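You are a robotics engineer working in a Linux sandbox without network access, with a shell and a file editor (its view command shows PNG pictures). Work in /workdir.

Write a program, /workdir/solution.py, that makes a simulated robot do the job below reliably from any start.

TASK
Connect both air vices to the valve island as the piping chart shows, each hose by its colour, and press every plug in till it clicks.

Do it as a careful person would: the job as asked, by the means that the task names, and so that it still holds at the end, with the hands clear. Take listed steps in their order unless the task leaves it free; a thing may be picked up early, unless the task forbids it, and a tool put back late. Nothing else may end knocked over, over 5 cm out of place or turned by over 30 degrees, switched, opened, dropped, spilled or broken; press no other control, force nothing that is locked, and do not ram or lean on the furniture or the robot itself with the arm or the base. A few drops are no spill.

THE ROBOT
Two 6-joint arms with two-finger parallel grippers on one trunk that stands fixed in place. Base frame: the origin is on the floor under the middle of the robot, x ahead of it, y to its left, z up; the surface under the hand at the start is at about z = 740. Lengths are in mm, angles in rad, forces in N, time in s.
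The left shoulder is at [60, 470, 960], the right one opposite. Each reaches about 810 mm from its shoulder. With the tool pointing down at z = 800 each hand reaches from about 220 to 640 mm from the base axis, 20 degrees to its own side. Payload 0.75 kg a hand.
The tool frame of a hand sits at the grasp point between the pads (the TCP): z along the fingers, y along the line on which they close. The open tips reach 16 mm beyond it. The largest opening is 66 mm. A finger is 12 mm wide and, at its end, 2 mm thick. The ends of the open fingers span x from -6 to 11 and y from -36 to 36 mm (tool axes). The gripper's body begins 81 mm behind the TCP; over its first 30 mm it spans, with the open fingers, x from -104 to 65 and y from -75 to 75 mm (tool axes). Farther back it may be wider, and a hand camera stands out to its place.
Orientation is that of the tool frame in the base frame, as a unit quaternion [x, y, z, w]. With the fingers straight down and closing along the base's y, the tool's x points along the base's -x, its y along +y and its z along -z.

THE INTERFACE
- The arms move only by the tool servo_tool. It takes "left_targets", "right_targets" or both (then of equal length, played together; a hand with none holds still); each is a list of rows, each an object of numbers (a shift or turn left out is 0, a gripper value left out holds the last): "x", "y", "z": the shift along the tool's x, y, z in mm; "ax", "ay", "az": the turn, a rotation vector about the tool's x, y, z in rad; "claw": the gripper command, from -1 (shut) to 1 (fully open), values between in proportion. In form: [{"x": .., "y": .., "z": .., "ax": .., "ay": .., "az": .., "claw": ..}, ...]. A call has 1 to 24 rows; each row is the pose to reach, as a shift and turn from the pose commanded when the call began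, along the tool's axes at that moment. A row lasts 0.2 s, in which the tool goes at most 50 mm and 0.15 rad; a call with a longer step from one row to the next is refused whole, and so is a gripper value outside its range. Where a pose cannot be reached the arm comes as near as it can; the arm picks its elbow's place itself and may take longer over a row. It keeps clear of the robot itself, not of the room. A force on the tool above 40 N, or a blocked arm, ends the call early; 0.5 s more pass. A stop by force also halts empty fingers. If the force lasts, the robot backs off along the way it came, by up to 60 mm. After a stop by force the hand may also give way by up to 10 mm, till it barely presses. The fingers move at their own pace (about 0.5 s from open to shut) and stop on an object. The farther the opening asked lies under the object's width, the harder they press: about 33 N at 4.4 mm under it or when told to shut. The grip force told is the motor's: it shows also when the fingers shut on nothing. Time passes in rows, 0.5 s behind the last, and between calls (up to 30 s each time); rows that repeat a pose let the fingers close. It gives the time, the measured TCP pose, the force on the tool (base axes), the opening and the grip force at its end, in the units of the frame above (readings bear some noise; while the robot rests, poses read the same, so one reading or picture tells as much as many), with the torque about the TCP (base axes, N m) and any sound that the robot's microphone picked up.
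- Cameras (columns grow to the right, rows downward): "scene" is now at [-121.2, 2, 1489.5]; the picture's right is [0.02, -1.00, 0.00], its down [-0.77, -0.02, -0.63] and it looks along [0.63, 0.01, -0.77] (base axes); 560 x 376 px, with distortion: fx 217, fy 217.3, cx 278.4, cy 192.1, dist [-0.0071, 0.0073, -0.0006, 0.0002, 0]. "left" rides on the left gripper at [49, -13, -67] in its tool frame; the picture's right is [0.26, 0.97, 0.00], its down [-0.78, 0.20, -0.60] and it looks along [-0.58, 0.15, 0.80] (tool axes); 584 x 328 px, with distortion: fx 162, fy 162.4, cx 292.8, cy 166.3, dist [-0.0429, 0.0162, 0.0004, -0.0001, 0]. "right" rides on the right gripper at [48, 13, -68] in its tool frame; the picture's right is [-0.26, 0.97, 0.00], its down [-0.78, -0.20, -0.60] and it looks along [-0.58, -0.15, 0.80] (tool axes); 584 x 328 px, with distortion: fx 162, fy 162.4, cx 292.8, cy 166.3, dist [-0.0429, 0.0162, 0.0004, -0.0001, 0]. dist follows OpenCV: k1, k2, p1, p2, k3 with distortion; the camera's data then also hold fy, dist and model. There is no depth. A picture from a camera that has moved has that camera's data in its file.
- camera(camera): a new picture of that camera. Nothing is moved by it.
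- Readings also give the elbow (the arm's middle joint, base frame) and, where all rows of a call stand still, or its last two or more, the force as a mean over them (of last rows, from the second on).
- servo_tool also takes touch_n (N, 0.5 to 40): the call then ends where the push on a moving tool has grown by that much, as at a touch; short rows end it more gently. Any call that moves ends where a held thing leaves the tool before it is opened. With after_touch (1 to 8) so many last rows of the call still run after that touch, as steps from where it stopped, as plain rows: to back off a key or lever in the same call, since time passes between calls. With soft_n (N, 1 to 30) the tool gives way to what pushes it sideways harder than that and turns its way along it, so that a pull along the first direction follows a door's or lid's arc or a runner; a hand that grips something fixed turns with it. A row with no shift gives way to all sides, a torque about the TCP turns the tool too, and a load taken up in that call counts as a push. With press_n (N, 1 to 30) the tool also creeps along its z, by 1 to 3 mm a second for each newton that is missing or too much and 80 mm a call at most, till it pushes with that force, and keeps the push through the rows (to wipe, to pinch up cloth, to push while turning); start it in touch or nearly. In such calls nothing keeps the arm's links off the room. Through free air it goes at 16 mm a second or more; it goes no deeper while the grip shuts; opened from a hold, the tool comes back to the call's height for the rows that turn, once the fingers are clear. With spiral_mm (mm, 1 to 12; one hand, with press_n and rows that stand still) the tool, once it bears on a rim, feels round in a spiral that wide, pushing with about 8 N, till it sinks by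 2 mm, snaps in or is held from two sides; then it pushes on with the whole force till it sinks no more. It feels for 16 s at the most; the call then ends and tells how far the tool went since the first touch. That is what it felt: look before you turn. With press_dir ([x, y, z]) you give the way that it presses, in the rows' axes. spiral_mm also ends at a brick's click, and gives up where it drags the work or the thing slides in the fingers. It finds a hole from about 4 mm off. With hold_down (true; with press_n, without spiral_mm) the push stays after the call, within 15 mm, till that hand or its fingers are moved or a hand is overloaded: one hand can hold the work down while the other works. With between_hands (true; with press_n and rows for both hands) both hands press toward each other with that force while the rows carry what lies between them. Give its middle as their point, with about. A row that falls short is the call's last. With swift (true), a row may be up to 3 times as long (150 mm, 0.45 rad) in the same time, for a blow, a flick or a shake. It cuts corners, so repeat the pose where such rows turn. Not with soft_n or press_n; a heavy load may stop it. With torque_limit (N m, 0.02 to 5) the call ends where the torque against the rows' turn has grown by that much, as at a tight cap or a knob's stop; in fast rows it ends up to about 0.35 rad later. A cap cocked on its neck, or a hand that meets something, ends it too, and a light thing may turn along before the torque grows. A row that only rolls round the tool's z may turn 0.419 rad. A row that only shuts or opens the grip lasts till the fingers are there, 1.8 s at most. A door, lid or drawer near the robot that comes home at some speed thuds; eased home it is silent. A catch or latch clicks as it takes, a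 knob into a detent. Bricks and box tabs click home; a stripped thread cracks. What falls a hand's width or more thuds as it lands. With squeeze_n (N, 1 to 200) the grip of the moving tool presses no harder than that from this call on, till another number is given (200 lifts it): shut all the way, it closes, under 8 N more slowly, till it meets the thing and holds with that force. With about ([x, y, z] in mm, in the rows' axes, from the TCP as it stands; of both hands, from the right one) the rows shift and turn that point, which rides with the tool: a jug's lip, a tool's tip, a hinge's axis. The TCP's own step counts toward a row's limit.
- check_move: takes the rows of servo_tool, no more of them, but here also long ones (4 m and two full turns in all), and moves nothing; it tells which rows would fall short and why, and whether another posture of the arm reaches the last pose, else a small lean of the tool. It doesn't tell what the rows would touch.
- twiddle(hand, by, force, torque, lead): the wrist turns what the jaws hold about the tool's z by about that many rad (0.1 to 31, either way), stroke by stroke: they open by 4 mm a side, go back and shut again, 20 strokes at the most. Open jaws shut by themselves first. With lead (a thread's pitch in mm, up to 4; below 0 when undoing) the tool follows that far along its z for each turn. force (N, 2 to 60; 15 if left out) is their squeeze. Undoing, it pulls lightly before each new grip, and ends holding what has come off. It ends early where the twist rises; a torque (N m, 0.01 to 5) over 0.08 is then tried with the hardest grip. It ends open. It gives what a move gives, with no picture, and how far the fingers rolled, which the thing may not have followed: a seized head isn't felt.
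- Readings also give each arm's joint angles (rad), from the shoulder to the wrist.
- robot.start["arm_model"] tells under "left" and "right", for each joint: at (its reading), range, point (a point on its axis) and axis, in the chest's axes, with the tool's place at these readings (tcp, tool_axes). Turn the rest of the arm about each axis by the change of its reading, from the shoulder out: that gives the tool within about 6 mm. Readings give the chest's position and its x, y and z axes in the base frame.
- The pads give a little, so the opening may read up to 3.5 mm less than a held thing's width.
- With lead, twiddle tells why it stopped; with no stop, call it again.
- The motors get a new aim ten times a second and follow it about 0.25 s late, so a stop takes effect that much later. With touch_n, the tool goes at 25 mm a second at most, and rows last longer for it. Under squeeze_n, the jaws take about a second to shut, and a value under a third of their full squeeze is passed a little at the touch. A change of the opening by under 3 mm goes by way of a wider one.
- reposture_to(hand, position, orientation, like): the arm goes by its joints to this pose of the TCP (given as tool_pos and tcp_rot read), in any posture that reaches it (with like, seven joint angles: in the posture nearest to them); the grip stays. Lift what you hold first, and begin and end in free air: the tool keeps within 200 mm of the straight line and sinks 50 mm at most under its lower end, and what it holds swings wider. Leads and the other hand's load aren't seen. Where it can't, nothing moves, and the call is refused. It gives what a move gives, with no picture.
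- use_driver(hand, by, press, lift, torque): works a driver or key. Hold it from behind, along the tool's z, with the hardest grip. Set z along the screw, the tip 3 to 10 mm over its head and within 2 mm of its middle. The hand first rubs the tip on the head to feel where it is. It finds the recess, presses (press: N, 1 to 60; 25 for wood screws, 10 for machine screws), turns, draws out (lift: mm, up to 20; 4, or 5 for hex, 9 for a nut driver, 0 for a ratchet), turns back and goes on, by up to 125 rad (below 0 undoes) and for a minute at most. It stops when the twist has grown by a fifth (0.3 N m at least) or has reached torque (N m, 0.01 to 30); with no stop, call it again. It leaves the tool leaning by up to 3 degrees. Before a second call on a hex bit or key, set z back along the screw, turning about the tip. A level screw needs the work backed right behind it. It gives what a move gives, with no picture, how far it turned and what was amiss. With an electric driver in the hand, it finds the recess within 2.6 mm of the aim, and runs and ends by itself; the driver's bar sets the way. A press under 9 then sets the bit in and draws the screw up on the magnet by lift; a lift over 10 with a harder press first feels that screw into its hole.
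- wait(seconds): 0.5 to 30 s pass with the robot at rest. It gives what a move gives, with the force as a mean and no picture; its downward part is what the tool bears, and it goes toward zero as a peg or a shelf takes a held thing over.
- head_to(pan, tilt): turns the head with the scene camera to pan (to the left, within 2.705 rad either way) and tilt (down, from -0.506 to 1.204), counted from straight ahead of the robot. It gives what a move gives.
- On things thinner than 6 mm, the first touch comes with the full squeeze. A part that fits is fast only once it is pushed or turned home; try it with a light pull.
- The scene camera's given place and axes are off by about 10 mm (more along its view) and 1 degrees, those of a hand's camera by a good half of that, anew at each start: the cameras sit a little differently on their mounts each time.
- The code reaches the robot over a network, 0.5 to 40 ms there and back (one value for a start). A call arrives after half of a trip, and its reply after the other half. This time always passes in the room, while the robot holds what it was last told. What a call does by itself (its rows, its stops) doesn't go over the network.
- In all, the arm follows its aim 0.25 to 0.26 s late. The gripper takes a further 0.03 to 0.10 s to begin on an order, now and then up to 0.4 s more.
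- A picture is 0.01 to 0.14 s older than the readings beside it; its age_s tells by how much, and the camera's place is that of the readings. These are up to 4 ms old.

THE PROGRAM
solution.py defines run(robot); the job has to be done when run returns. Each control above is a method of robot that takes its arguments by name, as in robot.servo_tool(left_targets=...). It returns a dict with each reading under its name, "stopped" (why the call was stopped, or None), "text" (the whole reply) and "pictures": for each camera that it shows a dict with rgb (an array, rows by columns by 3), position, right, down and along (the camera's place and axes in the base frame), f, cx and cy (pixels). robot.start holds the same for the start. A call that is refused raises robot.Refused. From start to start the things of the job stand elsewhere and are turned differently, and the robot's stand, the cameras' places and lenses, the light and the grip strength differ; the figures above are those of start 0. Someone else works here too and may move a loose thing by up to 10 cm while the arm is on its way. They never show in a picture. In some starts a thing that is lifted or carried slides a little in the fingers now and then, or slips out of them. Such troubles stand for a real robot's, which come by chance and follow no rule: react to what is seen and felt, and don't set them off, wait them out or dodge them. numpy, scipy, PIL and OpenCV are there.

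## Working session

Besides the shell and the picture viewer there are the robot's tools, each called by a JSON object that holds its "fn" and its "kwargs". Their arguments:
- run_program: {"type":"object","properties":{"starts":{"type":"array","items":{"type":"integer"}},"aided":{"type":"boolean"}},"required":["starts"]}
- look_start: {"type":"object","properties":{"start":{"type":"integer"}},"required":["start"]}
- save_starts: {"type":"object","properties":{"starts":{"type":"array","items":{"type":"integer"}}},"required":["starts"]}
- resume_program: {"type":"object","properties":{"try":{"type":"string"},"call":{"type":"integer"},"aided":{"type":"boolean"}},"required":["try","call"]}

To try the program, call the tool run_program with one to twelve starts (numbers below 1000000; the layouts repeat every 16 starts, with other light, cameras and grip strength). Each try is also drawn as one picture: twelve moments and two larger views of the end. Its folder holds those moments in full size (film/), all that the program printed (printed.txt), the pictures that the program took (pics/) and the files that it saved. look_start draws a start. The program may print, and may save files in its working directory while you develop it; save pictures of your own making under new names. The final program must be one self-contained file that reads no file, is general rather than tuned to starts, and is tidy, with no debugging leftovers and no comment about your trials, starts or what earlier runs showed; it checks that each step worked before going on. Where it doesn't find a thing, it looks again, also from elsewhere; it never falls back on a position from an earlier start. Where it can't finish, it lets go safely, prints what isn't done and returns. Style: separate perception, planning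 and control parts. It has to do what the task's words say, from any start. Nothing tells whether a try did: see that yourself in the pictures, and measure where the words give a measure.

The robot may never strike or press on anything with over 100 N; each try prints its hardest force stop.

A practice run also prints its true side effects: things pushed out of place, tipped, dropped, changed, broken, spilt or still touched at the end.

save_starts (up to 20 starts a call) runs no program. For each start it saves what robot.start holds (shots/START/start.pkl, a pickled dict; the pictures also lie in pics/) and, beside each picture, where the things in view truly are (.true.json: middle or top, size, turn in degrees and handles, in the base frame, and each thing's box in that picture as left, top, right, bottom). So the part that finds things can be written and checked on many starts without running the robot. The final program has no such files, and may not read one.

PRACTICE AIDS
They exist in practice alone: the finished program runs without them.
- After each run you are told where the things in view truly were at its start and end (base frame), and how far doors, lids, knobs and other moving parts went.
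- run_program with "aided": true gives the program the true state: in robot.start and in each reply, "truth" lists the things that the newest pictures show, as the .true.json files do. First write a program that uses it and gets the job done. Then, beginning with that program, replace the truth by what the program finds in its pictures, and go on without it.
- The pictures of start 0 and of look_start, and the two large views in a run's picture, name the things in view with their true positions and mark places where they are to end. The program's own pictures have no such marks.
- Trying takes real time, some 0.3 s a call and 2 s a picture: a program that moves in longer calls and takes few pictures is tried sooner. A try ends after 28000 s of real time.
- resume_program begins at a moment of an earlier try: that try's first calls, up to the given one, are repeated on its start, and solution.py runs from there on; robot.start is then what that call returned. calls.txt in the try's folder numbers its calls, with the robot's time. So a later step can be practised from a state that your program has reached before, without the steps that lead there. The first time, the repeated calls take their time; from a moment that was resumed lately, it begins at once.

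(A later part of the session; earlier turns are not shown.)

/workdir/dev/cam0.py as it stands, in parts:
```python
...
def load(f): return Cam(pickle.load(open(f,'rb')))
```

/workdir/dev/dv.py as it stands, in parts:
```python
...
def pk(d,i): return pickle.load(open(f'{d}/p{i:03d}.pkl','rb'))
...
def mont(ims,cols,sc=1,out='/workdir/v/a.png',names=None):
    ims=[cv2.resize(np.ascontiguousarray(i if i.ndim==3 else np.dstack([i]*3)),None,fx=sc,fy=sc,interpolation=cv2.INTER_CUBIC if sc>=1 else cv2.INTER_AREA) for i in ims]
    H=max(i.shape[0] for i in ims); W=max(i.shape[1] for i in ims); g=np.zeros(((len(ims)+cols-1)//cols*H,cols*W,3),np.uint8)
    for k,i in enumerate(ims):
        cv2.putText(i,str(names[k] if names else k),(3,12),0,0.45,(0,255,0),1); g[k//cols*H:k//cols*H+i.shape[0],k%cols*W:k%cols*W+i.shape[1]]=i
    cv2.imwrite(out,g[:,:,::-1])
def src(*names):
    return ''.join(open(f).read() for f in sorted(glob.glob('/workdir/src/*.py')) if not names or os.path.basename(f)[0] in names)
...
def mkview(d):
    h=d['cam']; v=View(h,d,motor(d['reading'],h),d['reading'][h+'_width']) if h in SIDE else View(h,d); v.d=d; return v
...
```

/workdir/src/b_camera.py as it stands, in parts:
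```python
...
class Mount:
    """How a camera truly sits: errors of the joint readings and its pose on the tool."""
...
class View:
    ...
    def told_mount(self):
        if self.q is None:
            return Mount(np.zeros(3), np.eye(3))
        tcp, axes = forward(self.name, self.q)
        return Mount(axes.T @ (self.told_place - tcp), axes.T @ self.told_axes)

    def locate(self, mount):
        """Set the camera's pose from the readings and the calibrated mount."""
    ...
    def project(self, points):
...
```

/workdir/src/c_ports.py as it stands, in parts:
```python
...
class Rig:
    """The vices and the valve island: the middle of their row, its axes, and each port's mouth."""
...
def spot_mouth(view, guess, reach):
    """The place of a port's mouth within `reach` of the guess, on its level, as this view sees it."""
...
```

View /workdir/runs/013_start2/film.png

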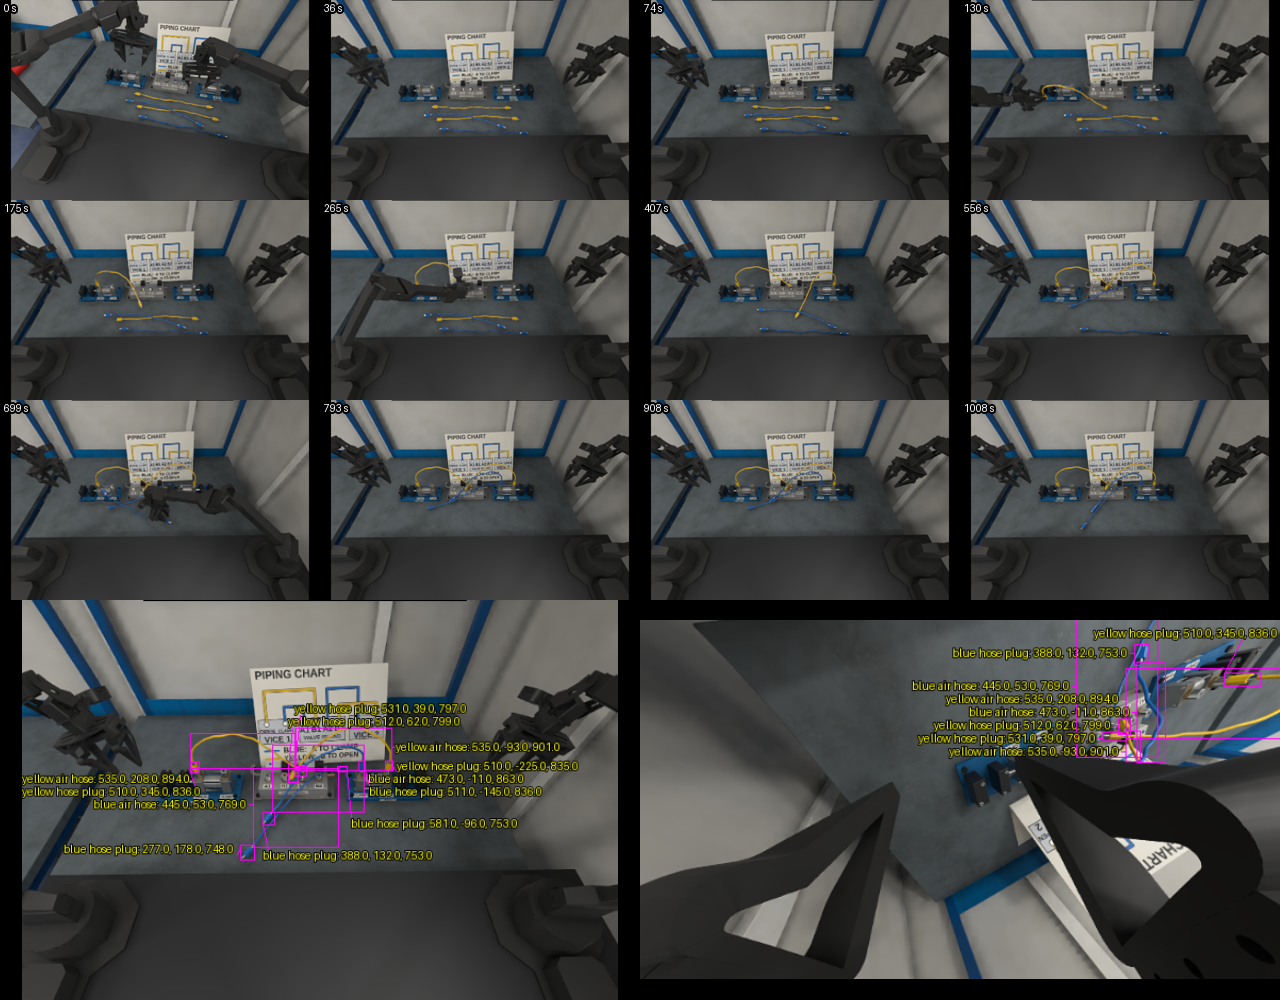

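```bash
cd /workdir; cat >> dev/dv.py <<'E'
def state(d,n=None):
    fs=sorted(glob.glob(d+'/state*.pk')); S=pickle.load(open(fs[0] if n is None else f'{d}/state{n:03d}.pk','rb'))
    S['rig']=Rig(*S['rig']); S['mounts']={k:Mount(*m) for k,m in S['mounts'].items()}; return S
def rview(d,i,S,holding=False):
    v=mkview(pk(d,i)); v.holding=holding; return v.locate(S['mounts'][v.name])
E
cat > /tmp/x.py <<'E'
exec(open('/workdir/dev/dv.py').read()); exec(src('a','b','c','d'))
d='/workdir/runs/013_start2'; S=state(d); ims=[]
for k,m in S['mounts'].items(): print(k,m.place,np.degrees(m.offsets))
for i,port in ((36,'OPEN 1'),(37,'OPEN 1'),(49,'B1'),(50,'B1'),(78,'B2'),(79,'B2')):
    v=rview(d,i,S,True); mo=S['rig'].ports[port]; sp,f=spot_mouth(v,mo,14); print(i,port,v.place,None if sp is None else sp-mo,f,spot_mouth(v,mo,7)[1],np.degrees(v.q).round())
    im=cv2.resize(v.rgb[:200,130:480],None,fx=2.2,fy=2.2,interpolation=cv2.INTER_CUBIC); a=np.linspace(0,6.28,40)
    for p in S['rig'].ports.values():
        for u in (v.project(p+10*np.c_[np.cos(a),np.sin(a),0*a])-(130,0)+.5)*2.2: cv2.circle(im,tuple(np.round(u).astype(int)),1,(255,0,0),-1)
    ims.append(im)
mont(ims,2)
E
python3 /tmp/x.py
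```

```text
scene [14.75 13.29 -3.38] [0. 0. 0. 0. 0. 0.]
left [ 40.83 -19.14 -62.1 ] [ 0.64  0.46 -0.26 -4.05  2.92 -1.84]
right [ 45.82  15.73 -69.56] [ 1.49  0.4  -0.17 -1.89 -1.14 -3.31]
36 OPEN 1 [429.37 397.21 891.89] [0.09 0.28 0.  ] 0.9016552567481995 0.9016552567481995 [  -1.   14.  127.  102.   33. -128.]
37 OPEN 1 [433.22 397.68 869.76] [-0.03  0.51  0.  ] 0.9200456738471985 0.9200456738471985 [  -2.   18.  127.  108.   34. -135.]
49 B1 [432.91  60.03 868.46] [-1.92  0.26  0.  ] 0.9355307817459106 0.9355307817459106 [ 55.  41.  82. -64.  51. 110.]
50 B1 [427.94  63.03 854.69] [-1.93  0.29  0.  ] 0.8995943069458008 0.8995943069458008 [ 54.  42.  83. -62.  48. 107.]
78 B2 [427.    -8.4  852.28] None 0.0 0.0 [ 58.  47.  77. -88.  35. 116.]
79 B2 [426.58  -9.04 835.7 ] [-3.91  1.37  0.  ] 0.7360838651657104 0.7360838651657104 [ 57.  49.  76. -87.  35. 117.]
```

View /workdir/v/a.png

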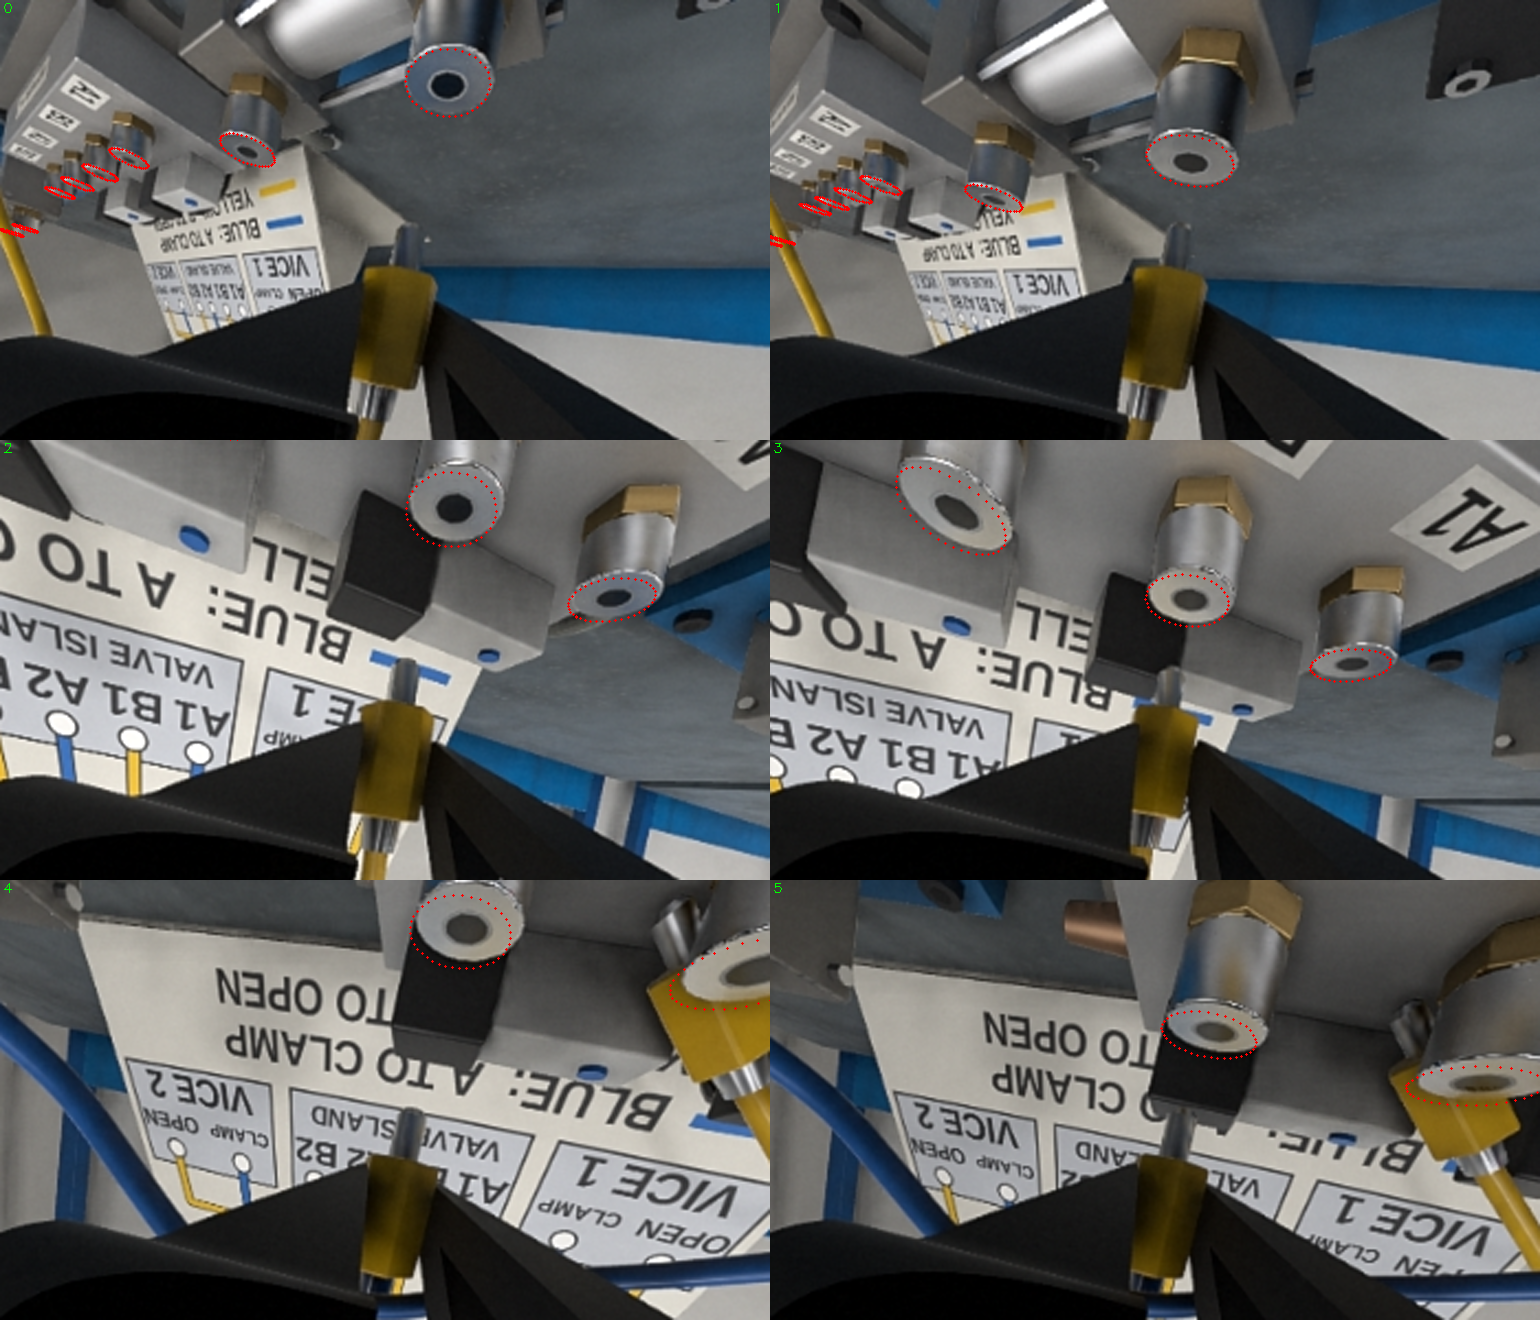

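```bash
cd /workdir; cat > /tmp/x.py <<'E'
exec(open('/workdir/dev/dv.py').read()); exec(src('a','b','c','d'))
ims=[]
for d,ids in (('/workdir/runs/013_start2',(35,37,48,50,66,79,93,95)),('/workdir/runs/013_start1',(35,37,49,51,62,64,77,114))):
    S=state(d); print({k:(m.place,rview(d,1 if k=='left' else 13,S).told_mount().place) for k,m in S['mounts'].items() if k!='scene'})
    for i in ids:
        v=rview(d,i,S,True); tcp,R=v.tool; p=tcp+R@((3,0,10) if v.opening<20 else (3-11,0,10+22)); c=v.project(p).astype(int)
        im=v.rgb[max(c[1]-62,0):c[1]+62,c[0]-32:c[0]+32]; ims.append(np.clip(255*(im/255.)**0.7,0,255).astype(np.uint8))
mont(ims,8,3.1)
E
python3 /tmp/x.py
```

```text
{'left': (array([ 40.83, -19.14, -62.1 ]), array([ 47.34, -11.58, -68.38])), 'right': (array([ 45.82,  15.73, -69.56]), array([ 47.12,  12.08, -67.89]))}
{'left': (array([ 47.97, -15.47, -69.81]), array([ 46.92, -14.28, -67.8 ])), 'right': (array([ 47.08,  18.41, -66.78]), array([ 47.99,  12.71, -67.  ]))}
```

View /workdir/v/a.png

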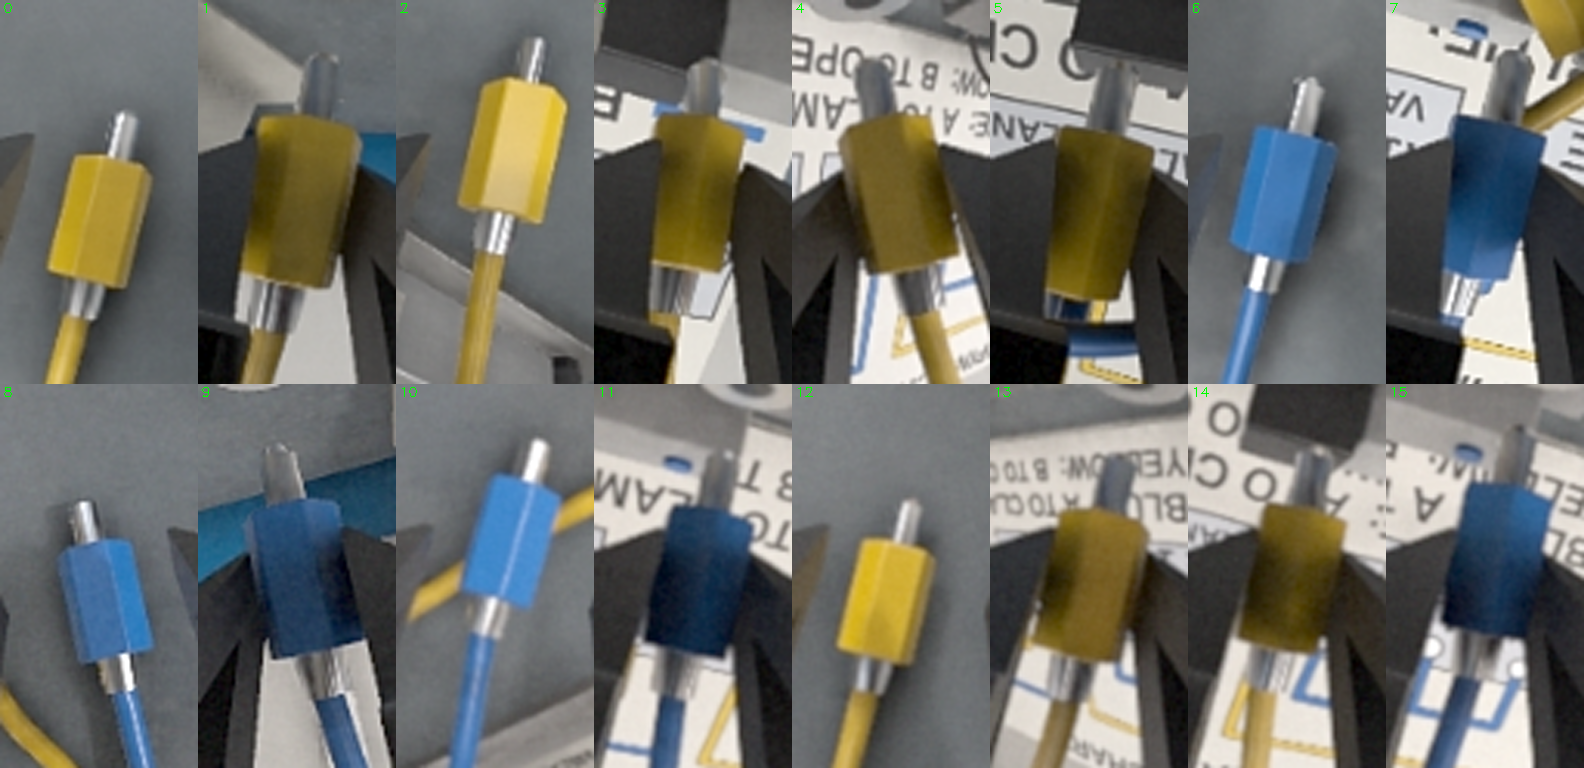

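```bash
cd /workdir; cat > /tmp/x.py <<'E'
exec(open('/workdir/dev/dv.py').read()); exec(src('a','b','c','d'))
ims=[]
for d in ('/workdir/runs/013_start2','/workdir/runs/013_start1'):
    S=state(d)
    for h,ids in (('left',range(1,13)),('right',range(13,25))):
        vs=[rview(d,i,S) for i in ids]; v=vs[0]; a=np.clip(np.percentile([x.rgb for x in vs],75,axis=0)*1.5,0,255).astype(np.uint8)
        tcp,R=v.tool
        for s in (-1,1):
            P=np.array([[7.5,s*33,17],[-6.5,s*33,17],[7.5,s*35.5,17],[-6.5,s*35.5,17]]); uv=v.project(tcp+P@R.T); c=uv.mean(0).astype(int); k=10
            im=cv2.resize(a[c[1]-19:c[1]+19,c[0]-19:c[0]+19],None,fx=k,fy=k,interpolation=cv2.INTER_CUBIC)
            for u in (uv-c+19.5)*k: cv2.circle(im,tuple(np.round(u).astype(int)),3,(255,0,0),-1)
            w=mkview(v.d); w.locate(w.told_mount())
            for u in (w.project(w.tool[0]+P@w.tool[1].T)-c+19.5)*k: cv2.circle(im,tuple(np.round(u).astype(int)),3,(0,255,0),-1)
            ims.append(im)
mont(ims,4,1)
E
python3 /tmp/x.py; cat dev/c5.py dev/c6.py dev/c7.py | cut -c1-260
```

```text
exec(open('/workdir/dev/dv.py').read()); exec(src('a','b','c'))
ims=[]
for st in range(16):
    c=calib(st); t0=time.time(); vs=[v for v in c.views if v.name in SIDE]
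    sc,m,A=find_row(vs); n=len(c.points); rig=find_rig(c)
    P=c.points[n:]; L=(P-rig.middle)@rig.axes
    print(st,round(sc,2),m,rig.middle,np.degrees(rotvec(rig.axes))[2].round(2),round(time.time()-t0,1),np.bincount(c.sightings[c.misses<1.2,1].astype(int))[n:],np.bincount(c.sightings[:,1].astype(int))[n:],'\n     x',L[:,0].round(1),'y',L[:,1].round(1),'z',P[:
    ims.append(np.clip(plan_view(vs,np.arange(m[0]+50,m[0]-50,-1.),np.arange(m[1]+330,m[1]-330,-1.),812.)*1.3,0,255).astype(np.uint8))
mont(ims,2,1.2)
exec(open('/workdir/dev/dv.py').read()); exec(src('a','b','c'))
out={}
for st in range(16):
    c=calib(st); rig=find_rig(c); out[st]=(c,rig)
    for v in c.views: v._clear=None
    PL=plugsof([v.d for v in c.views])
    for n in c.names:
        S={k:[] for k in ('table','blue','yellow','plate','paper')}
        for v in c.views:
            if v.name!=n: continue
            f=v.rgb.astype(np.float32)
            def add(k,P):
                val,seen=v.sample(f,np.array(P,float)); S[k]+=list(val[seen])
            for col,p,a in PL:
                if n=='scene' or norm(p-v.place)<330: add(col,[p,p+2*a])
            add('table',np.random.default_rng(0).uniform([250,-300,740],[430,300,740],(60,3)))
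            add('plate',[rig.middle+rig.axes@[-45,y,10] for y in (345,360,375,-345,-360,-375)])
        t=np.median(S['table'],0); r=lambda k:np.median(S[k],0).round().astype(int) if len(S[k]) else None
        if st<16: print(st,n[0],t.round(),r('blue'),r('yellow'),r('plate'),'|',np.log((r('blue')+8)/(t+8)),np.log((r('plate')+8)/(t+8)) if r('plate') is not None else '')
exec(open('/workdir/dev/dv.py').read()); exec(src('a','b','c'))
ims=[]
for st,k in ((9,0),(9,8),(15,7),(5,0),(14,20),(6,6)):
    v=mkview(pk(rundir(st),k)); a=np.dstack([v.tint('yellow'),v.tint('yellow'),v.tint('blue')]); a[...,1]+=0.5*v.tint('blue')
    ims+=[v.rgb,(np.clip(a,0,1)*255).astype(np.uint8)]
mont(ims,4,0.85)
```

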